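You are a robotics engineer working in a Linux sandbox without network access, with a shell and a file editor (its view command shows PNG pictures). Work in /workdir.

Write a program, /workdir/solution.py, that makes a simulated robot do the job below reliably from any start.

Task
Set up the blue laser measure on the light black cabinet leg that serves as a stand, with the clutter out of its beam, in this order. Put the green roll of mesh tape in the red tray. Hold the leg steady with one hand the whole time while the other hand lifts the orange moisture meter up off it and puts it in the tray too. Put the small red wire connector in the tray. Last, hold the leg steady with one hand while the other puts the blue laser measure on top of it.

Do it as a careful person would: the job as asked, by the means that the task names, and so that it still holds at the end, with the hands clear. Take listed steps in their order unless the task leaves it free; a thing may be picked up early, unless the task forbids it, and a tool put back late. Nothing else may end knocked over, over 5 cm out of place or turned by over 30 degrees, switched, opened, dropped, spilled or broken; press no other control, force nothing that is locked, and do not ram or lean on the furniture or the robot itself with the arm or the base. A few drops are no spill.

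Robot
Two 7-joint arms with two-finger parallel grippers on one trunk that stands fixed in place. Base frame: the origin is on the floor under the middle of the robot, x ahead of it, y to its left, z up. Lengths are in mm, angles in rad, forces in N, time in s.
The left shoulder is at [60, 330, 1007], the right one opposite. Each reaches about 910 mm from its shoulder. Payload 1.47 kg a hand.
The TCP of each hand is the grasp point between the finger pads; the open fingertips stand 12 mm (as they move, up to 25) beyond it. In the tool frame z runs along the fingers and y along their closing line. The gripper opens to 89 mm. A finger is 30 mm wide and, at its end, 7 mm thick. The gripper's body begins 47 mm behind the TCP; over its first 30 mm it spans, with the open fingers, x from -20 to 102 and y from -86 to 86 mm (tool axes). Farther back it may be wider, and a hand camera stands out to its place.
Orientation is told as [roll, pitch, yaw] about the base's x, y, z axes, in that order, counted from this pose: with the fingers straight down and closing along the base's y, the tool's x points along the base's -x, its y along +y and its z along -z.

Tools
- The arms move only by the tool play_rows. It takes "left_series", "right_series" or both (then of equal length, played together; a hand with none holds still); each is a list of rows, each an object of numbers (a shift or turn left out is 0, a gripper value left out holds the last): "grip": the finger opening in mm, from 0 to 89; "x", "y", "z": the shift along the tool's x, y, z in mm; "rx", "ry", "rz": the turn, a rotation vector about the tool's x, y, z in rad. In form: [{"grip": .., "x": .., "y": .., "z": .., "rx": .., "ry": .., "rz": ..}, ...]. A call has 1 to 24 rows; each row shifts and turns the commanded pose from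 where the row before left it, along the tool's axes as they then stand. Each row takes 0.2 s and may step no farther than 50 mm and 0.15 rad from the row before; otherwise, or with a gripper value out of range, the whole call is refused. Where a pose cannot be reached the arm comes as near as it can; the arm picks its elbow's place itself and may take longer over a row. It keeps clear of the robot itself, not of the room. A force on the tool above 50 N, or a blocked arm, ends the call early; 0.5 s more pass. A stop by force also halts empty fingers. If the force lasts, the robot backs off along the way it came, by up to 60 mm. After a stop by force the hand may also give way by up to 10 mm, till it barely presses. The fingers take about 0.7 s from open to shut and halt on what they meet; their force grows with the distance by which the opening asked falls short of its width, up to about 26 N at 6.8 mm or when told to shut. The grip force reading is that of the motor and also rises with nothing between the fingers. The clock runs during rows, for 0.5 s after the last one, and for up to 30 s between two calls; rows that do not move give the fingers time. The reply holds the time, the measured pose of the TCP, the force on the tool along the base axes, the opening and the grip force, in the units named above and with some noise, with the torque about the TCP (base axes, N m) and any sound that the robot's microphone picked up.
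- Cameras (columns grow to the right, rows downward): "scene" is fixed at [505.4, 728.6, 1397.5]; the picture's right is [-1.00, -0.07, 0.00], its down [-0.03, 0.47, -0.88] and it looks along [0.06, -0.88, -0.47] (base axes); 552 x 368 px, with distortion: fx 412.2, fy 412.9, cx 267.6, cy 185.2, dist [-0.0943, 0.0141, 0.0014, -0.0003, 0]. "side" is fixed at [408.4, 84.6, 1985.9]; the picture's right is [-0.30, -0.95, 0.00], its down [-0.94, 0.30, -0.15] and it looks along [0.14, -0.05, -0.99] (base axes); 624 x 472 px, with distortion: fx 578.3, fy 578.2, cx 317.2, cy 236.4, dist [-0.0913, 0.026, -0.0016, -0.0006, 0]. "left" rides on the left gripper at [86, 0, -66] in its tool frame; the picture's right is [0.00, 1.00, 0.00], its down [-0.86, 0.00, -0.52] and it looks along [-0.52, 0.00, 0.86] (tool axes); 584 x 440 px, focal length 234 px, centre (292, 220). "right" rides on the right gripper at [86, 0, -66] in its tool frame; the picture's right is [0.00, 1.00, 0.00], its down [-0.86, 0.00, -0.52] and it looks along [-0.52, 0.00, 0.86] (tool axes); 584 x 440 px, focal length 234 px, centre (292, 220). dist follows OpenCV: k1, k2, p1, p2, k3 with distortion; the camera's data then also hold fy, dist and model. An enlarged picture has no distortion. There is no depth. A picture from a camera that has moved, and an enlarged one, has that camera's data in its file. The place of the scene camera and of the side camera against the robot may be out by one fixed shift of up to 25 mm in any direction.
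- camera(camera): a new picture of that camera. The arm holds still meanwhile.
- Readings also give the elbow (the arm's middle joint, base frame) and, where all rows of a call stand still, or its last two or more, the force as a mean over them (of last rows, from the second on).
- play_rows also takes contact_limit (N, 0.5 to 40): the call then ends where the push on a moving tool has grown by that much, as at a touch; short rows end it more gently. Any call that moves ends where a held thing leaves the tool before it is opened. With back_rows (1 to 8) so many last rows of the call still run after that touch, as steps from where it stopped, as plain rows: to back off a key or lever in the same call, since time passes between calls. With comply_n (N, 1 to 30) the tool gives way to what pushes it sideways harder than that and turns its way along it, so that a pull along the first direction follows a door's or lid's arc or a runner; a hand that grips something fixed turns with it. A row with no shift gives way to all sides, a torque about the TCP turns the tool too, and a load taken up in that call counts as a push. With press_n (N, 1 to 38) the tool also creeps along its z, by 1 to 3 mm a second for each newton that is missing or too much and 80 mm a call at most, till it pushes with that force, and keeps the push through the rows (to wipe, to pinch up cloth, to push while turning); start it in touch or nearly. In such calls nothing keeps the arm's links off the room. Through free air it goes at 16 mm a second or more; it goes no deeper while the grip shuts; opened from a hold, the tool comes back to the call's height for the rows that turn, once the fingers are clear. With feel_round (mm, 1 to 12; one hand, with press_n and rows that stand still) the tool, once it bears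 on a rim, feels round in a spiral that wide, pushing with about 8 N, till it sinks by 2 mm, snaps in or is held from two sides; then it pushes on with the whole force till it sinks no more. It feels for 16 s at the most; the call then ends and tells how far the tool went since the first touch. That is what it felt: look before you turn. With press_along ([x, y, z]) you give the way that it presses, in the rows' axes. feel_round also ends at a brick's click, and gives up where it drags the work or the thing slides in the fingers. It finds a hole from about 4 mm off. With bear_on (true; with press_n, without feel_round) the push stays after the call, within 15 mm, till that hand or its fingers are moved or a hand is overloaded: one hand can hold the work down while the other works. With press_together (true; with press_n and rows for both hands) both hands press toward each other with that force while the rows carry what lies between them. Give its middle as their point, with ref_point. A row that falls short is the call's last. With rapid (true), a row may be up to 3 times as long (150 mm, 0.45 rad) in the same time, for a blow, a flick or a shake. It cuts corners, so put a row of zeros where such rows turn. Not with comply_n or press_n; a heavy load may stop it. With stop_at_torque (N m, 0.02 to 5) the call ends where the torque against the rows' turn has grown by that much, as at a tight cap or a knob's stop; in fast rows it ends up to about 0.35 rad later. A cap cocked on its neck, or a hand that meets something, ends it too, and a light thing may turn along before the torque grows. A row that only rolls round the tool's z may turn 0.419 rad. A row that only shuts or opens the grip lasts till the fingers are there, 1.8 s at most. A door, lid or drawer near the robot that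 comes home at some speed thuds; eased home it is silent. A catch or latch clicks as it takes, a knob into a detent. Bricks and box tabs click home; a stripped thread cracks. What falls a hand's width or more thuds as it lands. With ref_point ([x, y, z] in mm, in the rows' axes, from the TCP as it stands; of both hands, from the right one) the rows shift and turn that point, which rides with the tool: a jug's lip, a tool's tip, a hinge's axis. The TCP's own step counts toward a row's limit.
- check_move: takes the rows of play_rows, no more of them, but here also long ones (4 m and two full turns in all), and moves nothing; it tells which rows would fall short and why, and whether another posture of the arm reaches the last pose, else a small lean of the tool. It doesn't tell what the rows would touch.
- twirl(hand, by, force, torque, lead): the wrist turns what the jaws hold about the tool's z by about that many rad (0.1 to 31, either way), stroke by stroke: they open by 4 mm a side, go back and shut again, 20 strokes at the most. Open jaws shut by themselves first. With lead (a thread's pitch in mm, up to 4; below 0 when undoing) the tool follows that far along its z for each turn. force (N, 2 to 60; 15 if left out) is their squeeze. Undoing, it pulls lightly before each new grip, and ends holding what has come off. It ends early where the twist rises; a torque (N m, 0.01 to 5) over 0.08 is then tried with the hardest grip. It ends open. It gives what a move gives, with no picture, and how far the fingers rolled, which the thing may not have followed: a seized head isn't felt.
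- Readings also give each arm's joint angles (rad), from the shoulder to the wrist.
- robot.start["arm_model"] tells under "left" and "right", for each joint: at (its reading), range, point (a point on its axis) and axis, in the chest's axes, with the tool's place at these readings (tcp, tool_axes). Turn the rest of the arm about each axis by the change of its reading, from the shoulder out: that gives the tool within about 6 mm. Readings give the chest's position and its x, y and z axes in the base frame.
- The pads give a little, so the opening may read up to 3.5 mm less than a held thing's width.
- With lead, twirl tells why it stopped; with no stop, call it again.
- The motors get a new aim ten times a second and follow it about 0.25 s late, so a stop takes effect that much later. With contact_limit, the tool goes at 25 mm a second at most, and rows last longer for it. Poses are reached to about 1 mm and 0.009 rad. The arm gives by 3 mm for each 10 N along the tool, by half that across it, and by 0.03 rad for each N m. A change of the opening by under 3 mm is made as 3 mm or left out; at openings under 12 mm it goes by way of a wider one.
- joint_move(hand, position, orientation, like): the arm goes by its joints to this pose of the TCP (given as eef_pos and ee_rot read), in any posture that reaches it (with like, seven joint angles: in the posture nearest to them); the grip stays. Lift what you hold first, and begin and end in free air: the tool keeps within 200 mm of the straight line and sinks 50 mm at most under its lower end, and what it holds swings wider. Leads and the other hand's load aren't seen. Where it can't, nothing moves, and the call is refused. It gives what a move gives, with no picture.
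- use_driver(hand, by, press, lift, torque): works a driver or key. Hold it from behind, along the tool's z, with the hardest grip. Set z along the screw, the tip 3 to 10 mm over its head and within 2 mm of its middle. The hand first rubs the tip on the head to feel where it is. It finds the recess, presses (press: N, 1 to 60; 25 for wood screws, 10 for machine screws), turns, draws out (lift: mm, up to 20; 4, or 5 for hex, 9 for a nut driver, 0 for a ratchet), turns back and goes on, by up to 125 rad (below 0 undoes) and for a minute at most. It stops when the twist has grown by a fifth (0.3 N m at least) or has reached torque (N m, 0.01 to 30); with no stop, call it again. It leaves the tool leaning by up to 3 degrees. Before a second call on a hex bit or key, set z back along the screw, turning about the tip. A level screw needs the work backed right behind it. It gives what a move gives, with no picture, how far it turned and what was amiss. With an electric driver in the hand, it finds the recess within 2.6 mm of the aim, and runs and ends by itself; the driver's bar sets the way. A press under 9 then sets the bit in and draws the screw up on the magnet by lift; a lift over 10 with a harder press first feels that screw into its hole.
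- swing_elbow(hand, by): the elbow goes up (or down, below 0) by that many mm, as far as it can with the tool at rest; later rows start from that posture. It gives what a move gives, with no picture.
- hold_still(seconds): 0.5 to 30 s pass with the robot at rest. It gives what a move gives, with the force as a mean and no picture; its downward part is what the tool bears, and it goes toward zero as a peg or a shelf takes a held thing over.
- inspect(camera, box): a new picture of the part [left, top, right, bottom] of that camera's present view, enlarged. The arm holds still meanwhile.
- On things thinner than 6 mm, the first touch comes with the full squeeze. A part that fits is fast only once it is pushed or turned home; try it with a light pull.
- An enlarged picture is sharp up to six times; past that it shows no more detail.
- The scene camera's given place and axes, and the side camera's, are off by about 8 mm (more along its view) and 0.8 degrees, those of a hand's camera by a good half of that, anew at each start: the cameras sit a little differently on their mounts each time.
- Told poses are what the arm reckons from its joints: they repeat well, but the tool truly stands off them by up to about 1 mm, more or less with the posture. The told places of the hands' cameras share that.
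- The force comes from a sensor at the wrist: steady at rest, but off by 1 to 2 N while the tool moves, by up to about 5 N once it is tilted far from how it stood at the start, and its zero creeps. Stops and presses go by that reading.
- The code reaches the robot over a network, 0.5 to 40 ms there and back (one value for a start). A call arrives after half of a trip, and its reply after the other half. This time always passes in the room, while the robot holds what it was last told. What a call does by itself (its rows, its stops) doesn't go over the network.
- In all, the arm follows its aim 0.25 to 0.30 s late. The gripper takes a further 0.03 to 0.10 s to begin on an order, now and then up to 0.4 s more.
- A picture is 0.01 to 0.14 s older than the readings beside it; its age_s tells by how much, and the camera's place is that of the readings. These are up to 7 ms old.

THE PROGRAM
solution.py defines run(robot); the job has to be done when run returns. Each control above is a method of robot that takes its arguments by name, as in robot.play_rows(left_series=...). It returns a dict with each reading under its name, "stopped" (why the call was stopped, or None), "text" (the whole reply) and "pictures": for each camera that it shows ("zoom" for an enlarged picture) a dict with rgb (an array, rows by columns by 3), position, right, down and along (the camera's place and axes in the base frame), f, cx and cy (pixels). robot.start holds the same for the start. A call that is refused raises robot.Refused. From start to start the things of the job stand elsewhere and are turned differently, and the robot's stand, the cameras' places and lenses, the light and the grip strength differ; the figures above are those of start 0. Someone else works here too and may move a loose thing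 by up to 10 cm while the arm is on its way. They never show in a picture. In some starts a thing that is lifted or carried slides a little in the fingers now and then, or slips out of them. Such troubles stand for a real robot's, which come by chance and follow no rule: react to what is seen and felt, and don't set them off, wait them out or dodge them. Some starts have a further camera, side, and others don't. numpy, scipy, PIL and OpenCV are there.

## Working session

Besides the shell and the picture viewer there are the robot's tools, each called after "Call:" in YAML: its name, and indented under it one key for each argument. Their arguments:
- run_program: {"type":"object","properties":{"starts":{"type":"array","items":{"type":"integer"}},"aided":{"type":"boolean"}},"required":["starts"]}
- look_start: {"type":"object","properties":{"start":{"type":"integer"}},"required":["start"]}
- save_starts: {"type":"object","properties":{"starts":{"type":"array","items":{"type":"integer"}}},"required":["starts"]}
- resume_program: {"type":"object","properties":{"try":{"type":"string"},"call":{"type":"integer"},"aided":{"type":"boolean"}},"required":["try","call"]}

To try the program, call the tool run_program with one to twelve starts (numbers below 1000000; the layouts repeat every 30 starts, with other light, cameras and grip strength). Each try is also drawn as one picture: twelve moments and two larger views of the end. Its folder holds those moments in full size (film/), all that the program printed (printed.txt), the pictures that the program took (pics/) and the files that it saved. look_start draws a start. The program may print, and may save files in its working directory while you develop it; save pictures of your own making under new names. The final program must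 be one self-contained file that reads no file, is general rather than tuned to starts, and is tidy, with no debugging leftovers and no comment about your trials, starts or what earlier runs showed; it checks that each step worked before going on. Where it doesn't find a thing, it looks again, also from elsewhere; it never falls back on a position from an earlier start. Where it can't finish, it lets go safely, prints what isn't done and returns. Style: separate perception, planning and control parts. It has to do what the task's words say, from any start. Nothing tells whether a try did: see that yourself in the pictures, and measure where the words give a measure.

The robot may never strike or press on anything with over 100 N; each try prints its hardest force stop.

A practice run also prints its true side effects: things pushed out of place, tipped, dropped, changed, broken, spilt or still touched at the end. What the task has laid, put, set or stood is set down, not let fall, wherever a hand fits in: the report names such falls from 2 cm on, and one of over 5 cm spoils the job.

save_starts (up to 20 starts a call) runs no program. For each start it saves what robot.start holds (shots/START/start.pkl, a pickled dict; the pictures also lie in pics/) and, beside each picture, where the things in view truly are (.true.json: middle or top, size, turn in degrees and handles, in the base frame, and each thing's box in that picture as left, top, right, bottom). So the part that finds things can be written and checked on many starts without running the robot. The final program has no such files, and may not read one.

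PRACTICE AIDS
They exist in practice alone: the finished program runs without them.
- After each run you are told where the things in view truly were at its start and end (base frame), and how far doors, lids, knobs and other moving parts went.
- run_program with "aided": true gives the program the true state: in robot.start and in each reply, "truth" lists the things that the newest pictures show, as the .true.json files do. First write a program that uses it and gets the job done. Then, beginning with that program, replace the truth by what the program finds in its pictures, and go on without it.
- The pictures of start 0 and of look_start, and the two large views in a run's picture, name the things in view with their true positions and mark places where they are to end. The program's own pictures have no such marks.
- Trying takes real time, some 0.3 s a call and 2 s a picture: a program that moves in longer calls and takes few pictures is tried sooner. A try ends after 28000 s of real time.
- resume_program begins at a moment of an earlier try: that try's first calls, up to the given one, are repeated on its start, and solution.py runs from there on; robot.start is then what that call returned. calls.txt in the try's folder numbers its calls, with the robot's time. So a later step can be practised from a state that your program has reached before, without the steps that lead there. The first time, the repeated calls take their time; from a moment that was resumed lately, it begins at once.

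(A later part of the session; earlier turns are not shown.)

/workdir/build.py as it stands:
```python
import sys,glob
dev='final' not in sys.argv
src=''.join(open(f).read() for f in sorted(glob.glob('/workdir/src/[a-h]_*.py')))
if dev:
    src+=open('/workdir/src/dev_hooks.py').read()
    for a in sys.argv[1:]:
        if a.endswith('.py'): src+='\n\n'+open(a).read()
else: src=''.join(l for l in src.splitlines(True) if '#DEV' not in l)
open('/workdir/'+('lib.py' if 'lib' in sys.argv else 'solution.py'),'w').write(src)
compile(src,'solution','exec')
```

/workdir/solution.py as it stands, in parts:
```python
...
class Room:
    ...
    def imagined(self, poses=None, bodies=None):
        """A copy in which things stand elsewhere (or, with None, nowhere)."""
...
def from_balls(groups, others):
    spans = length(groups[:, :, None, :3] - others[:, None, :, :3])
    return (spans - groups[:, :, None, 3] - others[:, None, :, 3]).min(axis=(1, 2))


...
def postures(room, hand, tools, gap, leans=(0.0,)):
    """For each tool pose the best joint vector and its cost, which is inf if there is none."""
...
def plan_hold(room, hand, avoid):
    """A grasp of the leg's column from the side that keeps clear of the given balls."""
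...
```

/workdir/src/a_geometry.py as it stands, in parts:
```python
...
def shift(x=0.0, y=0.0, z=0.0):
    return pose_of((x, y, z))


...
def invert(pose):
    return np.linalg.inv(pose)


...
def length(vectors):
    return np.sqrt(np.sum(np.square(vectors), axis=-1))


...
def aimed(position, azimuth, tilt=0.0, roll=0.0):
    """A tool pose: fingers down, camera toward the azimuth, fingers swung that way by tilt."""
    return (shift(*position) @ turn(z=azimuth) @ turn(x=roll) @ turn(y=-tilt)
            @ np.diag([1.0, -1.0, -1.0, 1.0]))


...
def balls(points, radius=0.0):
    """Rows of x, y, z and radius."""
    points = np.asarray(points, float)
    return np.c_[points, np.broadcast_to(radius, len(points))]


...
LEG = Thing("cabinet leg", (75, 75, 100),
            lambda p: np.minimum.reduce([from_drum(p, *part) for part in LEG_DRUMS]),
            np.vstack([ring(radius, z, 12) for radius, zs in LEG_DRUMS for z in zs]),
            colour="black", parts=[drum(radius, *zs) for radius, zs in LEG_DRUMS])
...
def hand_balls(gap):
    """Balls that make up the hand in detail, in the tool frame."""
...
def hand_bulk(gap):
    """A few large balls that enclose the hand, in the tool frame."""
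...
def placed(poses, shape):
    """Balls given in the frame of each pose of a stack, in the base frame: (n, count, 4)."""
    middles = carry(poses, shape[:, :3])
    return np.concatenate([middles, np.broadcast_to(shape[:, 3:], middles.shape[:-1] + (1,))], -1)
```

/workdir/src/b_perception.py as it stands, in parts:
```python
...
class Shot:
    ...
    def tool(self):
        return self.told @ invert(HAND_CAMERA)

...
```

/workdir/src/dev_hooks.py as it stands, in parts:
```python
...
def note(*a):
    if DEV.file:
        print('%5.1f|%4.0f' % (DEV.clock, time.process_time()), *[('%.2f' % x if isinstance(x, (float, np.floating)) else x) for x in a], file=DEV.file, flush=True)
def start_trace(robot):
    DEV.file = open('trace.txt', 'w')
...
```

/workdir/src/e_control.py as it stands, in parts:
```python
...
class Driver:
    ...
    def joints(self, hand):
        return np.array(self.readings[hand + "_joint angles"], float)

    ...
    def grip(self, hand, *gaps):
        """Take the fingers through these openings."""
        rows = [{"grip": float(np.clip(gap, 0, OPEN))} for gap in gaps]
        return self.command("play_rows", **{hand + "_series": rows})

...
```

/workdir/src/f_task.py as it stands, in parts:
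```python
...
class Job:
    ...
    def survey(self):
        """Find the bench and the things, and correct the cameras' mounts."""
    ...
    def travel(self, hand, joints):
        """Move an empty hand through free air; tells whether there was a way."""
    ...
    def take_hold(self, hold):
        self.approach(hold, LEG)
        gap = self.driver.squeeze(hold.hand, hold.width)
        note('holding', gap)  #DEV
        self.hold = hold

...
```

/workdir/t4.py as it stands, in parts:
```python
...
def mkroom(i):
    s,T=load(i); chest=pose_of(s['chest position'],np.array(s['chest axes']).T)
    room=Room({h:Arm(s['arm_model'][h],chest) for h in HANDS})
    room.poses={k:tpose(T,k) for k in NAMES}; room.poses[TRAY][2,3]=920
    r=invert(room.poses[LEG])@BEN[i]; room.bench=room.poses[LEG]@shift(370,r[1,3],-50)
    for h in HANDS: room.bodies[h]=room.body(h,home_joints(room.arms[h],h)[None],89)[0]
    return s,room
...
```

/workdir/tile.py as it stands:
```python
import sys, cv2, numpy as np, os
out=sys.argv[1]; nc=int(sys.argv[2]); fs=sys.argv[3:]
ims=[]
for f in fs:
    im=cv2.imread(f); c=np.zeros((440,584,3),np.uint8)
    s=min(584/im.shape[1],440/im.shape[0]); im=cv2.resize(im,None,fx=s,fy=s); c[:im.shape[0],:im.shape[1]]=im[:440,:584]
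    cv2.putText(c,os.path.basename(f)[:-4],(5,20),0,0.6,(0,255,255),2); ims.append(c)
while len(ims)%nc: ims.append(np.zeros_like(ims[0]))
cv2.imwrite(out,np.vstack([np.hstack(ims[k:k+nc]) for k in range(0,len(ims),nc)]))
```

Call:
run_program:
  starts: [7]
  aided: true

```text
start 7: the program ran to its end; ended at 59 s after 41 calls; force stops 0; side effects: none; picture: runs/009_start7/film.png
truly, at the start (base frame, mm): mesh tape middle [700.0, -366.0, 915.0], turned 177.0 degrees; punch list tray top [487.0, -134.0, 894.0], turned -45.0 degrees; cabinet leg middle [664.0, 43.0, 940.0], turned -135.0 degrees; moisture meter middle [659.0, 38.0, 1004.0], turned -135.0 degrees; wire connector middle [550.0, 6.0, 903.0], turned -112.0 degrees; laser measure middle [926.0, 299.0, 905.0], turned -76.0 degrees; moisture meter power switch middle [699.0, 79.0, 1025.0], turned to -0.0 degrees (shut 0.0, open 50.0)
truly, at the end (base frame, mm): mesh tape middle [700.0, -366.0, 915.0], turned 177.0 degrees; punch list tray top [487.0, -134.0, 894.0], turned -45.0 degrees; cabinet leg middle [664.0, 43.0, 940.0], turned -135.0 degrees; moisture meter middle [659.0, 38.0, 1004.0], turned -135.0 degrees; wire connector middle [550.0, 6.0, 903.0], turned -112.0 degrees; laser measure middle [833.0, 315.0, 905.0], turned -106.0 degrees; laser measure measure key middle [838.0, 331.0, 924.0], slid to -0.0 (shut 0.0, open 4.0); laser measure power switch middle [846.0, 362.0, 927.0], turned to -0.0 degrees (shut 0.0, open 50.0); moisture meter power switch middle [699.0, 79.0, 1025.0], turned to -0.0 degrees (shut 0.0, open 50.0); drawer runner middle [1258.0, 298.0, 896.0], turned -135.0 degrees; green cord middle [811.0, -112.0, 894.0]
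truly, parts that move: moisture meter power switch turns from 0 (shut) to 50 (open) degrees: -0 at the start, -0 to -0 on the way, -0 at the end; laser measure measure key slides from 0 (shut) to 4 (open) mm: -0 at the start, -0 to -0 on the way, -0 at the end; laser measure power switch turns from 0 (shut) to 50 (open) degrees: 0 at the start, 0 to 0 on the way, -0 at the end
```

```bash
cd /workdir && sed -n '/tilt/,$p' runs/009_start7/trace.txt | sed 's/[a-z]* joints allow a turn.*//' | cut -c1-200; cd runs/009_start7; ls s*.jpg | tail -8 | head -6 | xargs python ../../tile.py ../../v/a.jpg 3
```

```text
 33.6|   6 tilt 52.00
 36.0|   6   > l joint 0 [ 845.8  287.2 1081.1] F [0.4 0.5 0.2] g 0.00  dq 0.01  
 37.3|   6   > l joint 0 [925.5 284.  970.6] F [0.6 0.5 0.3] g 0.00  dq 0.01  
 37.3|   6 travel True
 37.3|   6 sight laser measure ['l11'] [926.6 299.1 905. ] -76 up 1 sup 0.93 view 0.44 moved 4.16
 38.6|   6   > l play_ 4 [925.  283.8 954.9] F [0.7 0.7 0.3] g 0.00   
 41.2|   6   > l play_ 12 [925.9 283.1 946.9] F [0.8 0.8 1.3] g 0.00  stopped in row 10 (left hand): the force on the tool changed by as much as was asked; the commanded pose now lies on the row's lin
 42.2|   6   > r hold_ 0 [ 221.7 -533.8 1056.7] F [-0.2  0.2  0. ] g 88.90   
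 42.2|   6 touch [ 0.4 -0.6  0.8]
 44.0|   6   > l play_ 6 [902.1 284.7 946.9] F [1.6 0.4 3.6] g 0.00   
 44.0|   6 sight laser measure ['l12'] none
 45.8|   6   > l play_ 6 [877.6 285.4 947.2] F [2.  0.5 4. ] g 0.00   
 45.8|   6 sight laser measure ['l13'] none
 47.3|   6   > l play_ 4 [877.5 285.6 974.4] F [1.  0.6 0. ] g 0.00   
 47.3|   7 sight laser measure ['l14'] none
 47.3|   7 tilt 52.00
 48.6|   7   > l joint 0 [921.6 282.5 971.3] F [0.5 0.6 0.3] g 0.00  dq 0.01  
 48.6|   7 travel True
 48.6|   7 sight laser measure ['l15'] none
 50.0|   7   > l play_ 4 [921.6 281.9 954.4] F [0.6 0.6 0.3] g 0.00   
 52.7|   7   > l play_ 11 [921.7 282.3 937.1] F [0.6 0.6 0.3] g 0.00   
 53.7|   7   > r hold_ 0 [ 221.7 -533.8 1056.7] F [ 0.1  0.2 -0.1] g 88.90   
 53.7|   7 touch [-0.1  0.1 -8.6]
 55.5|   7   > l play_ 6 [898.4 283.  927.6] F [1.9 0.2 5. ] g 0.00   
 55.5|   7 sight laser measure ['l16'] none
 57.3|   7   > l play_ 6 [875.2 284.6 924. ] F [2.3 0.7 5.9] g 0.00   
 57.3|   7 sight laser measure ['l17'] none
 58.8|   7   > l play_ 4 [873.7 284.  947.9] F [0.6 0.6 0.1] g 0.00   
 58.8|   7 sight laser measure ['l18'] none
```

View /workdir/v/a.jpg

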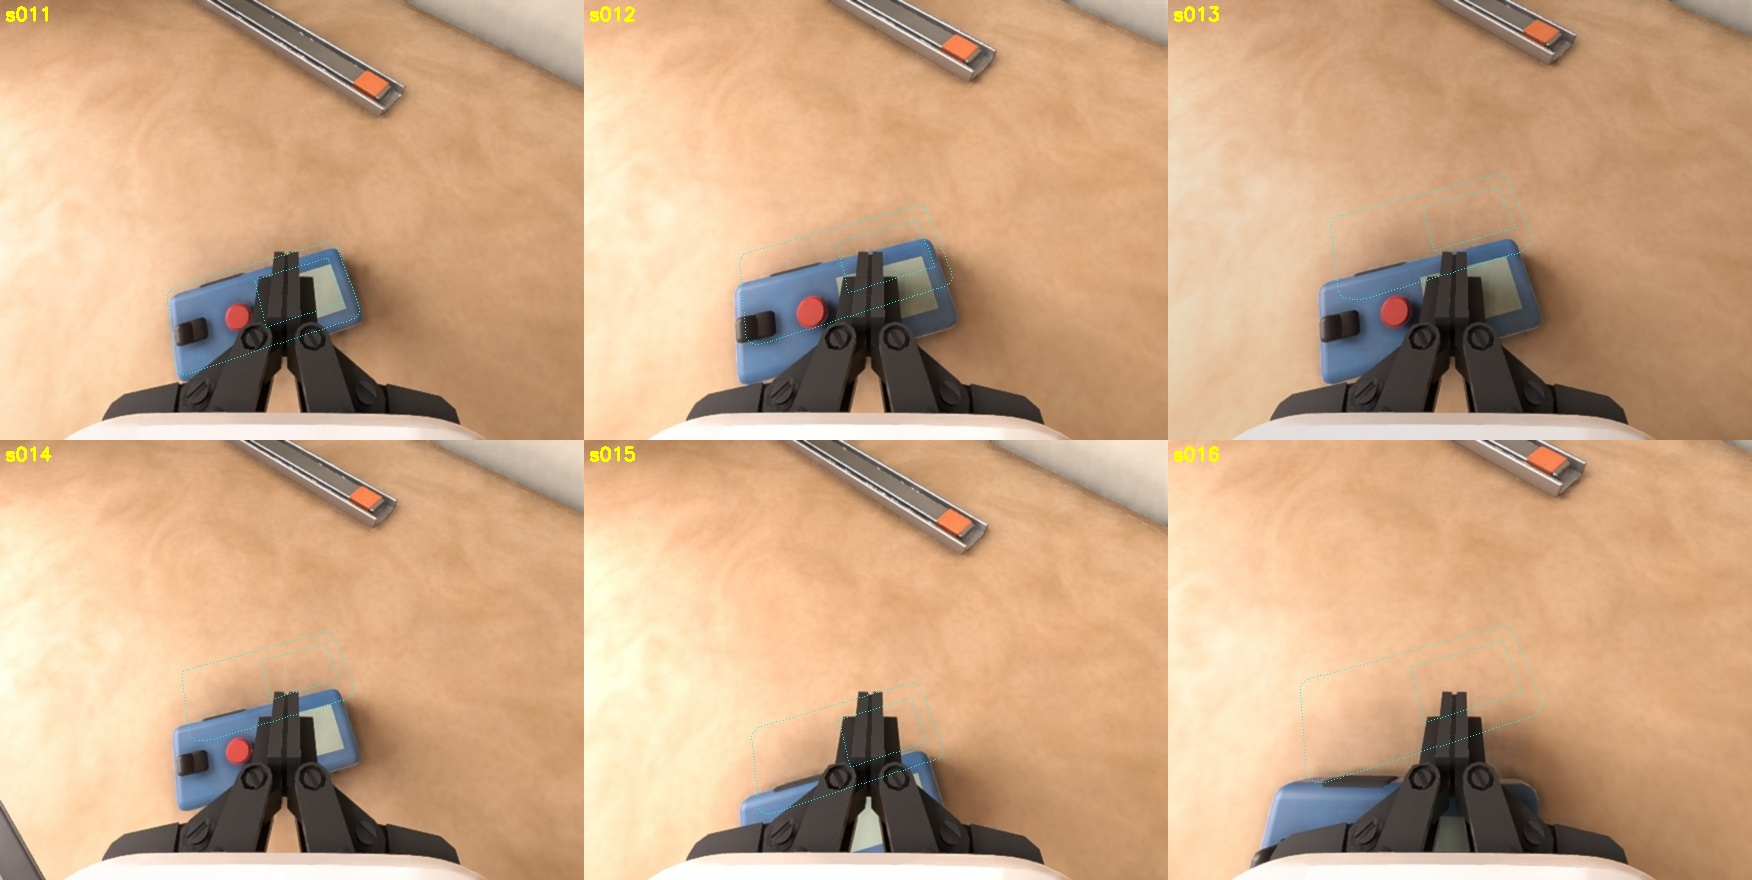

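```bash
cd /workdir && export OMP_NUM_THREADS=1 && cat > x_self.py <<'EOF'
def run(robot):
    start_trace(robot)
    job = Job(robot); job.survey(); room = job.room; d = job.driver
    import re
    d.grip('left', 37); d.grip('right', 80)
    P = np.array([520., 60, 1060])
    L = aimed(P, -0.6, np.radians(72)); q, c = postures(room, 'left', L[None], 37); note(c, job.travel('left', q[0]))
    L = d.tool('left')
    lb = placed(L[None], hand_balls(37))[0]; la = room.arms['left'].balls(d.joints('left')[None])[0]
    def rows(a, poses):
        out = []
        for b in poses:
            r = invert(a) @ b; out.append(dict(zip(('x', 'y', 'z', 'rx', 'ry', 'rz'), np.r_[r[:3, 3], Rotation.from_matrix(r[:3, :3]).as_rotvec()].tolist()))); a = b
        return out
    for az, tilt, aim, way in ((0.97, 0.4, (0, 0, 70), (0, -1, 0)), (0.97, 0.9, (0, 0, 70), (0, -1, 0)), (0.97, 0.0, (0, 0, 0), (0.2, -0.2, 1)), (0.6, 1.2, (0, 0, 0), (-0.3, -1, 0)), (0.97, 0.9, (-70, 50, 110), (-0.5, -1, 0))):
        way = np.array(way) / length(np.array(way)); goal = aimed(P + aim, az, tilt)
        ss = np.arange(200, -40, -1.0); T = np.array([shift(*(s * way)) @ goal for s in ss])
        dist = from_balls(placed(T, hand_balls(80)), np.vstack([lb, la])[None])
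        k = np.argmax(dist < 70); k2 = np.argmax(dist < -5) or len(T) - 1
        idx = np.linspace(k, k2, 23).astype(int)
        q, c = postures(room.imagined(bodies={'left': np.zeros((0, 4))}), 'right', T[k][None], 80)
        note('case', az, tilt, c, job.travel('right', q[0]) if np.isfinite(c[0]) else None, dist[idx].round())
        r = robot.check_move(right_series=rows(d.tool('right'), T[idx]))
        note('   ', r['text'][:700].replace('\n', ' '))
EOF
python build.py x_self.py
```

```text
(no output)
```

Call:
run_program:
  starts: [2]
  aided: true

```text
start 2: the program ran to its end; ended at 41 s after 26 calls; force stops 0; side effects: none; picture: runs/010_start2/film.png
truly, at the start (base frame, mm): mesh tape middle [659.0, -287.0, 915.0], turned 67.0 degrees; punch list tray top [450.0, -97.0, 894.0], turned -45.0 degrees; cabinet leg middle [627.0, 80.0, 940.0], turned -135.0 degrees; moisture meter middle [622.0, 75.0, 1004.0], turned -135.0 degrees; wire connector middle [713.0, 37.0, 903.0], turned -157.0 degrees; laser measure middle [695.0, 231.0, 905.0], turned -87.0 degrees; moisture meter power switch middle [663.0, 116.0, 1025.0], turned to -0.0 degrees (shut 0.0, open 50.0); punch list tray middle [450.0, -97.0, 920.0], turned -45.0 degrees
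truly, at the end (base frame, mm): mesh tape middle [659.0, -287.0, 915.0], turned 67.0 degrees; punch list tray top [450.0, -97.0, 894.0], turned -45.0 degrees; cabinet leg middle [627.0, 80.0, 940.0], turned -135.0 degrees; moisture meter middle [622.0, 75.0, 1004.0], turned -135.0 degrees; wire connector middle [713.0, 37.0, 903.0], turned -157.0 degrees; laser measure middle [695.0, 231.0, 905.0], turned -87.0 degrees; punch list tray middle [450.0, -97.0, 920.0], turned -45.0 degrees; moisture meter power switch middle [663.0, 116.0, 1025.0], turned to -0.0 degrees (shut 0.0, open 50.0)
truly, parts that move: moisture meter power switch turns from 0 (shut) to 50 (open) degrees: -0 at the start, -0 to -0 on the way, -0 at the end; laser measure measure key slides from 0 (shut) to 4 (open) mm: -0 at the start, -0 to -0 on the way, -0 at the end; laser measure power switch turns from 0 (shut) to 50 (open) degrees: 0 at the start, 0 to 0 on the way, 0 at the end
```

```bash
cd /workdir && sed -n '/wire conn/,$p' runs/010_start2/trace.txt | sed 's/[a-z]* joints allow a turn.*//' | cut -c1-800
```

```text
 26.5|   6 sight wire connector ['l7', 'l8', 'r9', 'r10'] [712.1  36.3 903. ] 0 up 1 sup 0.97 view 1.00 moved -
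 32.1|   6   > l play_ 1 [ 221.8  534.1 1057.3] F [ 0.2  0.2 -0.4] g 36.80   
 33.0|   6   > r play_ 1 [ 221.2 -533.6 1057. ] F [ 0.1  0.1 -0.1] g 80.00   
 33.0|   6 [inf] False
 33.0|   7 case 0.97 0.40 [inf] None [505. 499. 493. 488. 482. 477. 471. 466. 462. 457. 453. 448. 444. 440. 434. 428. 422. 417. 411. 404. 398. 391. 385.]
 33.0|   7     every row is in reach
 36.1|   7   > r joint 0 [ 520.3 -139.6 1130.7] F [ 0.3 -0.1 -0.1] g 80.00  dq 0.01  
 36.1|   7 case 0.97 0.90 [0.7] True [508. 502. 495. 489. 483. 477. 472. 466. 461. 456. 451. 446. 441. 436. 430. 425. 419. 413. 408. 403. 398. 393. 388.]
 36.1|   7     every row is in reach
 36.1|   7 case 0.97 0.00 [inf] None [448. 445. 442. 439. 437. 434. 432. 430. 429. 427. 426. 425. 424. 424. 423. 421. 417. 412. 408. 404. 400. 396. 393.]
 36.1|   7     right hand would fall short: row 1, 2, 3, 4, 5, 6, 7, 8, 9, 10, 11 (row 1: the arm is stretched; short by 42.0 mm and 0.192 rad; another posture of the arm reaches the last pose)
 38.8|   7   > r joint 0 [ 462.6 -131.6 1060.3] F [ 0.2 -0.1 -0.3] g 80.00  dq 0.05  
 38.8|   7 case 0.60 1.20 [0.4] True [447. 443. 438. 432. 426. 420. 414. 408. 403. 397. 392. 387. 382. 378. 373. 369. 365. 361. 357. 353. 350. 346. 342.]
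 38.8|   7     every row is in reach
 41.2|   8   > r joint 0 [ 360.4  -69.6 1170.6] F [ 0.3 -0.2  0. ] g 80.00  dq 0.01  
 41.2|   8 case 0.97 0.90 [0.] True [335. 333. 330. 328. 326. 324. 323. 322. 321. 321. 321. 321. 321. 322. 323. 324. 324. 322. 320. 319. 318. 316. 314.]
 41.2|   8     every row is in reach
```

```bash
cd /workdir && export OMP_NUM_THREADS=1 && python - <<'EOF'
s=open('x_self.py').read()
s=s.replace("P = np.array([520., 60, 1060])","P = np.array([490., 80, 985])").replace("aimed(P, -0.6, np.radians(72)); q, c = postures(room, 'left', L[None], 37)","aimed(P, -0.5, np.radians(50)); q, c = postures(room, 'left', L[None], 37, (0, .6, -.6, 1.2, -1.2))")
s=s.replace("((0.97, 0.4, (0, 0, 70), (0, -1, 0)), (0.97, 0.9, (0, 0, 70), (0, -1, 0)), (0.97, 0.0, (0, 0, 0), (0.2, -0.2, 1)), (0.6, 1.2, (0, 0, 0), (-0.3, -1, 0)), (0.97, 0.9, (-70, 50, 110), (-0.5, -1, 0)))","((0.97, 0.6, (0, 0, 70), (0, -1, 0)), (0.97, 0.9, (0, 0, 70), (0, -1, 0)), (0.97, 0.5, (0, 0, 0), (-0.2, -1, 0.3)), (0.6, 1.0, (0, 0, 10), (-0.3, -1, 0)), (0.97, 0.8, (-70, 50, 110), (-0.5, -1, 0)))")
open('x_self.py','w').write(s)
from t4 import *
s,room=mkroom(2); P=np.array([490.,80,985])
print(postures(room,'left',aimed(P,-0.5,np.radians(50))[None],37,(0,.6,-.6,1.2,-1.2)))
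for az,tilt,aim,way in ((0.97, 0.6, (0, 0, 70), (0, -1, 0)), (0.97, 0.9, (0, 0, 70), (0, -1, 0)), (0.97, 0.5, (0, 0, 0), (-0.2, -1, 0.3)), (0.6, 1.0, (0, 0, 10), (-0.3, -1, 0)), (0.97, 0.8, (-70, 50, 110), (-0.5, -1, 0))):
    print(postures(room,'right',np.array([aimed(P+aim+s*np.array(way),az,tilt) for s in (150,100,50)]),80)[1])
EOF
python build.py x_self.py
```

```text
(array([[ 0., -0.,  0.,  3., -0., -0.,  0.]]), array([0.]))
[0. 0. 0.]
[0. 0. 0.]
[0. 0. 0.]
[0. 0. 0.]
[0. 0. 0.]
```

Call:
run_program:
  starts: [2]
  aided: true

```text
start 2: the program ran to its end; ended at 43 s after 29 calls; force stops 0; side effects: none; picture: runs/011_start2/film.png
truly, at the start (base frame, mm): mesh tape middle [659.0, -287.0, 915.0], turned 67.0 degrees; punch list tray top [450.0, -97.0, 894.0], turned -45.0 degrees; cabinet leg middle [627.0, 80.0, 940.0], turned -135.0 degrees; moisture meter middle [622.0, 75.0, 1004.0], turned -135.0 degrees; wire connector middle [713.0, 37.0, 903.0], turned -157.0 degrees; laser measure middle [695.0, 231.0, 905.0], turned -87.0 degrees; moisture meter power switch middle [663.0, 116.0, 1025.0], turned to -0.0 degrees (shut 0.0, open 50.0); punch list tray middle [450.0, -97.0, 920.0], turned -45.0 degrees
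truly, at the end (base frame, mm): mesh tape middle [659.0, -287.0, 915.0], turned 67.0 degrees; punch list tray top [450.0, -97.0, 894.0], turned -45.0 degrees; cabinet leg middle [627.0, 80.0, 940.0], turned -135.0 degrees; moisture meter middle [622.0, 75.0, 1004.0], turned -135.0 degrees; wire connector middle [713.0, 37.0, 903.0], turned -157.0 degrees; laser measure middle [695.0, 231.0, 905.0], turned -87.0 degrees; punch list tray middle [450.0, -97.0, 920.0], turned -45.0 degrees; moisture meter power switch middle [663.0, 116.0, 1025.0], turned to -0.0 degrees (shut 0.0, open 50.0)
truly, parts that move: moisture meter power switch turns from 0 (shut) to 50 (open) degrees: -0 at the start, -0 to -0 on the way, -0 at the end; laser measure measure key slides from 0 (shut) to 4 (open) mm: -0 at the start, -0 to -0 on the way, -0 at the end; laser measure power switch turns from 0 (shut) to 50 (open) degrees: 0 at the start, 0 to 0 on the way, 0 at the end
```

```bash
cd /workdir && sed -n '/wire conn/,$p' runs/011_start2/trace.txt | sed 's/[a-z]* joints allow a turn.*//' | cut -c1-800
```

```text
 25.7|   6 sight wire connector ['l7', 'l8', 'r9', 'r10'] [711.9  35.6 903. ] 0 up 1 sup 0.97 view 1.00 moved -
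 30.3|   6   > l play_ 1 [ 221.4  533.6 1057. ] F [ 0.1  0.2 -0.2] g 36.80   
 31.2|   6   > r play_ 1 [ 221.4 -533.7 1057. ] F [-0.1 -0.1  0. ] g 80.00   
 31.2|   6 [inf] False
 34.2|   7   > r joint 0 [ 490.  -119.9  974.2] F [0.  0.1 0. ] g 80.00  dq 0.01  
 35.1|   7   > r joint 0 [ 490.  -120.2 1055. ] F [ 0.   0.3 -0.2] g 80.00  dq 0.01  
 35.1|   7 case 0.97 0.60 [0.1] True [477. 471. 464. 458. 451. 444. 437. 430. 424. 417. 410. 404. 398. 392. 386. 380. 375. 370. 364. 359. 355. 350. 346.]
 35.1|   7     every row is in reach
 36.9|   7   > r joint 0 [ 490.  -120.3 1055.2] F [ 0.1  0.  -0.1] g 80.00  dq 0.01  
 36.9|   7 case 0.97 0.90 [0.2] True [480. 473. 466. 459. 453. 445. 438. 431. 424. 417. 410. 403. 397. 390. 384. 379. 373. 367. 362. 356. 351. 346. 342.]
 36.9|   7     every row is in reach
 38.8|   7   > r joint 0 [ 452.1 -108.6 1041.4] F [ 0.  -0.1 -0.1] g 80.00  dq 0.00  
 38.8|   7 case 0.97 0.50 [0.] True [441. 437. 432. 427. 421. 416. 410. 405. 401. 396. 391. 387. 382. 379. 375. 372. 368. 365. 363. 360. 358. 356. 355.]
 38.8|   7     every row is in reach
 41.2|   8   > r joint 0 [ 431.9 -111.3  995.4] F [-0.1  0.1  0.4] g 80.00  dq 0.03  
 41.2|   8 case 0.60 1.00 [0.6] True [417. 412. 407. 401. 395. 389. 383. 378. 373. 368. 363. 359. 354. 350. 346. 342. 338. 333. 329. 324. 320. 317. 313.]
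 41.2|   8     every row is in reach
 43.3|   8   > r joint 0 [ 329.8  -48.5 1095.1] F [0.2 0.  0. ] g 80.00  dq 0.01  
 43.3|   8 case 0.97 0.80 [0.] True [309. 307. 305. 303. 300. 298. 295. 293. 292. 290. 289. 288. 288. 286. 284. 283. 282. 282. 281. 281. 282. 283. 284.]
 43.3|   8     every row is in reach
```

```bash
cd /workdir && export OMP_NUM_THREADS=1 && python - <<'EOF'
s=open('x_self.py').read()
a=s.index("    P = np.array"); b=s.index("    L = d.tool('left')")
s=s[:a]+"""    hold = plan_hold(room, 'left', balls([(400, -100, 1000)], 100)); job.take_hold(hold); P = room.poses[LEG][:3, 3]
    q, c = postures(room, 'right', aimed((490, -120, 1060), 0.97, 0.7)[None], 80); job.travel('right', q[0])
"""+s[b:]
a=s.index("    for az, tilt, aim, way"); b=s.index("        way = np.array(way)")
s=s[:a]+"    for az, tilt, aim, way in ((0.8, 0.6, (-60, 60, 100), (1, -1, 0)), (0.8, 0.9, (-60, 60, 100), (0, -1, 0)), (0.8, 0.5, (0, 0, -10), (0, 0, 1)), (0.6, 1.2, (0, 0, 0), (-0.5, -1, 0)), (0.97, 0.8, (-140, 140, 90), (-0.5, -1, 0)), (0.8, 0.6, (-60, 60, 60), (0, 0, 1))):\n"+s[b:]
a=s.index("        q, c = postures(room.imagined"); b=s.index("        r = robot.check_move")
s=s[:a]+"        note('case', az, tilt, dist[idx].round(), from_balls(placed(T[idx], hand_bulk(80)), placed(L[None], hand_bulk(37))).round())\n"+s[b:]
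open('x_self.py','w').write(s)
EOF
python build.py x_self.py
```

```text
(no output)
```

Call:
run_program:
  starts: [2]
  aided: true

```text
start 2: the program ran to its end; ended at 49 s after 34 calls; force stops 0; side effects: leg is still touched; picture: runs/012_start2/film.png
truly, at the start (base frame, mm): mesh tape middle [659.0, -287.0, 915.0], turned 67.0 degrees; punch list tray top [450.0, -97.0, 894.0], turned -45.0 degrees; cabinet leg middle [627.0, 80.0, 940.0], turned -135.0 degrees; moisture meter middle [622.0, 75.0, 1004.0], turned -135.0 degrees; wire connector middle [713.0, 37.0, 903.0], turned -157.0 degrees; laser measure middle [695.0, 231.0, 905.0], turned -87.0 degrees; moisture meter power switch middle [663.0, 116.0, 1025.0], turned to -0.0 degrees (shut 0.0, open 50.0); punch list tray middle [450.0, -97.0, 920.0], turned -45.0 degrees
truly, at the end (base frame, mm): mesh tape middle [659.0, -287.0, 915.0], turned 67.0 degrees; punch list tray top [450.0, -97.0, 894.0], turned -45.0 degrees; cabinet leg middle [627.0, 78.0, 940.0], turned -140.0 degrees; moisture meter middle [621.0, 74.0, 1004.0], turned -138.0 degrees; wire connector middle [713.0, 37.0, 903.0], turned -157.0 degrees; laser measure middle [695.0, 231.0, 905.0], turned -87.0 degrees; moisture meter power switch middle [664.0, 112.0, 1025.0], turned to -0.0 degrees (shut 0.0, open 50.0); punch list tray middle [450.0, -97.0, 920.0], turned -45.0 degrees; laser measure measure key middle [694.0, 248.0, 924.0], slid to -0.0 (shut 0.0, open 4.0); laser measure power switch middle [692.0, 280.0, 927.0], turned to 0.0 degrees (shut 0.0, open 50.0); green cord middle [811.0, -112.0, 894.0]
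truly, parts that move: moisture meter power switch turns from 0 (shut) to 50 (open) degrees: -0 at the start, -0 to -0 on the way, -0 at the end; laser measure measure key slides from 0 (shut) to 4 (open) mm: -0 at the start, -0 to -0 on the way, -0 at the end; laser measure power switch turns from 0 (shut) to 50 (open) degrees: 0 at the start, 0 to 0 on the way, 0 at the end; bar clamp screw handle turns from 0 (shut) to 2160 (open) degrees: 0 at the start, 0 to 0 on the way, 0 at the end
```

```bash
cd /workdir && sed -n '/holding/,$p' runs/012_start2/trace.txt | sed 's/[a-z]* joints allow a turn.*//' | cut -c1-800
```

```text
 44.7|   5 holding 32.40
 45.8|   5   > r joint 0 [ 221.7 -533.4  976.1] F [0.  0.  0.1] g 80.00  dq 0.01  
 48.0|   5   > r joint 0 [ 490.2 -119.2 1060.3] F [0.2 0.  0. ] g 80.00  dq 0.01  
 48.0|   6 case 0.80 0.60 [70. 67. 63. 60. 56. 53. 49. 46. 42. 39. 36. 31. 27. 23. 19. 15. 11.  8.  7.  4. -0. -1. -6.] [ 61.  58.  54.  51.  47.  44.  40.  36.  33.  29.  26.  22.  18.  14.   9.   6.   1.  -3.  -7. -11. -14. -18. -22.]
 48.0|   6     every row is in reach
 48.0|   6 case 0.80 0.90 [69. 65. 62. 58. 55. 51. 47. 43. 39. 35. 31. 26. 22. 19. 15. 11.  8.  5.  4.  1.  1. -2. -5.] [ 54.  52.  49.  46.  43.  41.  39.  36.  32.  29.  25.  21.  18.  15.  12.  10.   7.   3.  -0.  -4.  -7. -11. -15.]
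 48.0|   6     every row is in reach
 48.0|   6 case 0.80 0.50 [42. 39. 36. 33. 30. 26. 23. 20. 17. 14. 11.  9.  7.  5.  4.  4.  2. -0.  0. -1. -3. -4. -5.] [ 38.  35.  33.  30.  27.  23.  20.  18.  15.  11.   9.   6.   3.   1.  -2.  -5.  -7.  -9. -12. -14. -16. -17. -19.]
 48.0|   6     every row is in reach
 48.0|   6 case 0.60 1.20 [70. 67. 63. 59. 56. 52. 48. 44. 41. 37. 34. 30. 27. 23. 19. 17. 13. 10.  7.  5.  2. -2. -5.] [ 59.  57.  53.  49.  46.  42.  38.  34.  31.  27.  23.  19.  16.  12.   8.   6.   2.  -2.  -6.  -8. -12. -15. -18.]
 48.0|   6     every row is in reach
 48.0|   7 case 0.97 0.80 [39. 37. 35. 33. 31. 28. 27. 25. 23. 20. 18. 16. 15. 13. 10.  8.  7.  5.  2.  1. -1. -3. -5.] [ 35.  33.  31.  29.  27.  24.  22.  20.  18.  16.  14.  12.  10.   8.   5.   3.   1.  -1.  -4.  -5.  -7.  -9. -12.]
 48.0|   7     every row is in reach
 48.0|   7 case 0.80 0.60 [69. 65. 60. 57. 52. 48. 43. 39. 34. 30. 26. 21. 18. 14. 11.  8.  7.  7.  5.  1. -2. -2. -5.] [ 66.  62.  58.  54.  49.  45.  40.  37.  32.  28.  24.  19.  15.  11.   8.   3.   0.  -4.  -7. -10. -12. -15. -16.]
 48.0|   7     every row is in reach
```

```bash
cd /workdir && sed -n '/wire conn/,/holding/p' runs/012_start2/trace.txt | sed 's/[a-z]* joints allow a turn.*//' | cut -c1-200; ls runs/012_start2/film
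```

```text
 26.0|   5 sight wire connector ['l7', 'l8', 'r9', 'r10'] [712.2  36.1 903. ] 0 up 1 sup 1.00 view 1.00 moved -
 30.0|   5   > l play_ 1 [ 222.2  533.4 1057. ] F [ 0.2 -0.1 -0.2] g 36.80   
 30.9|   5   > r play_ 1 [ 221.7 -533.7 1056.9] F [ 0.   0.1 -0.1] g 80.00   
 33.0|   5   > l play_ 1 [ 221.3  533.7 1057.3] F [ 0.1  0.1 -0.2] g 78.00   
 35.5|   5   > l joint 0 [ 579.6  331.1 1072.2] F [-0.2 -0.1 -0.5] g 78.00  dq 0.01  
 37.3|   5   > l joint 0 [546.3 109.  958.1] F [-0.1 -1.1 -0.5] g 78.00  dq 0.01  
 37.3|   5 sight cabinet leg ['l11'] [626.3  79.9 940. ] 0 up 1 sup 0.64 view 0.72 moved 0.96
 39.7|   5   > l play_ 6 [585.9  95.2 945. ] F [-0.1 -0.8 -0.3] g 78.00   
 39.7|   5 sight cabinet leg ['l12'] [626.7  79.7 940. ] 0 up 1 sup 0.65 view 0.65 moved 0.51
 42.1|   5   > l play_ 6 [626.8  78.4 933.3] F [-0.4 -0.7 -0.6] g 78.00   
 44.7|   5   > l play_ 7 [626.8  78.7 933.4] F [-0.3 -0.8 -0.4] g 32.40   
 44.7|   5 holding 32.40
00_0s.png
01_8s.png
02_8s.png
03_8s.png
04_15s.png
05_21s.png
06_26s.png
07_33s.png
08_40s.png
09_40s.png
10_46s.png
11_49s.png
```

View /workdir/runs/012_start2/film.png

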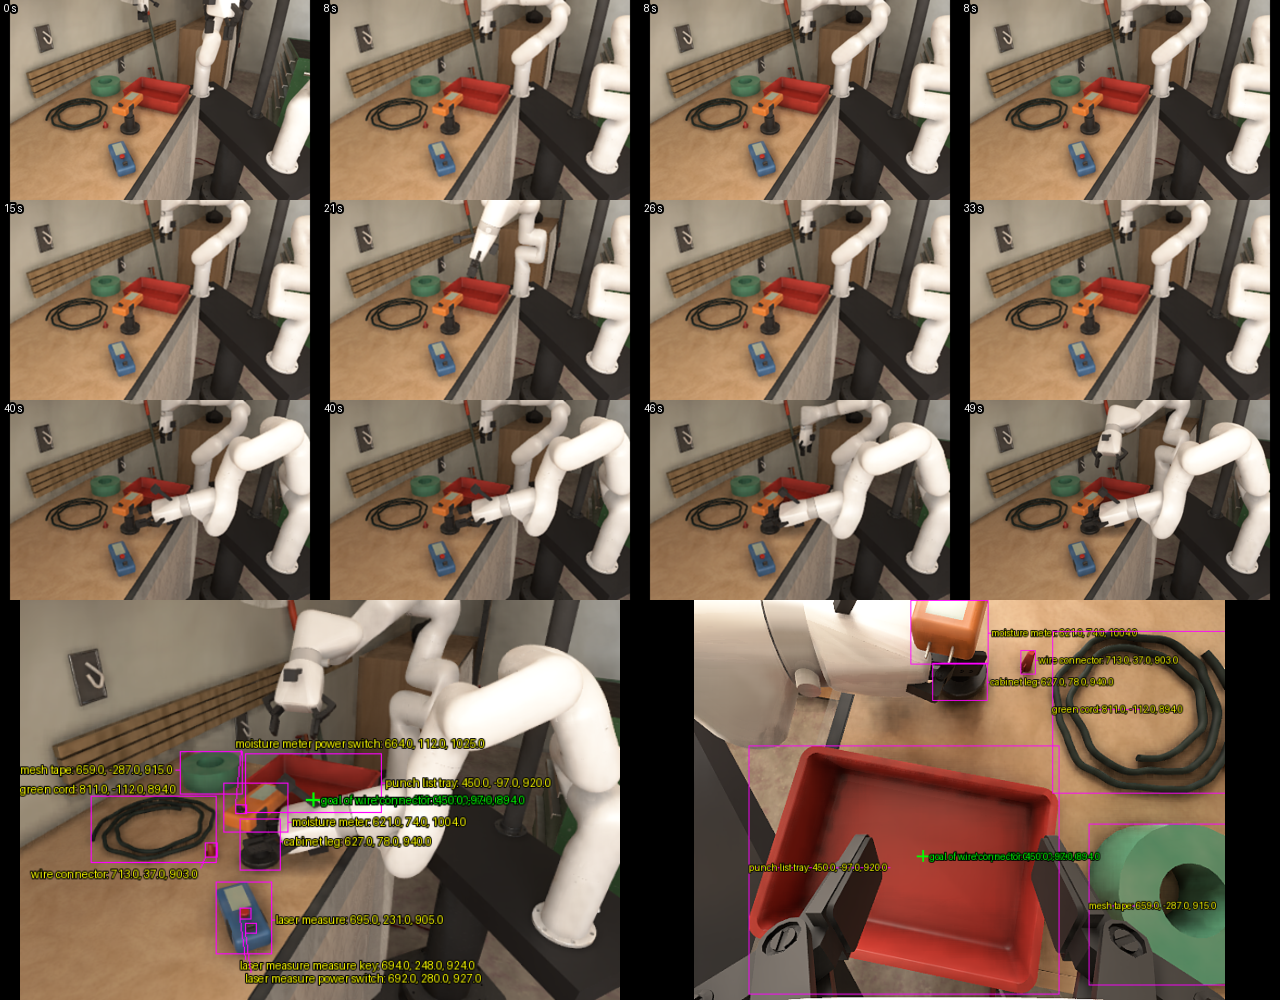

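```bash
cd /workdir && python - <<'EOF'
import cv2,numpy as np,glob
a=cv2.imread('runs/008_start2/pics/057_left.png')[150:330,200:370]
fs=sorted(glob.glob('runs/012_start2/pics/*left.png')); b=cv2.imread(fs[-1])[150:330,205:375]
o=np.hstack([cv2.resize(((x/255.)**0.5*255).astype('u1'),None,fx=4,fy=4,interpolation=cv2.INTER_CUBIC) for x in (a,b)])
cv2.imwrite('v/a.jpg',o)
EOF
```

```text
(no output)
```

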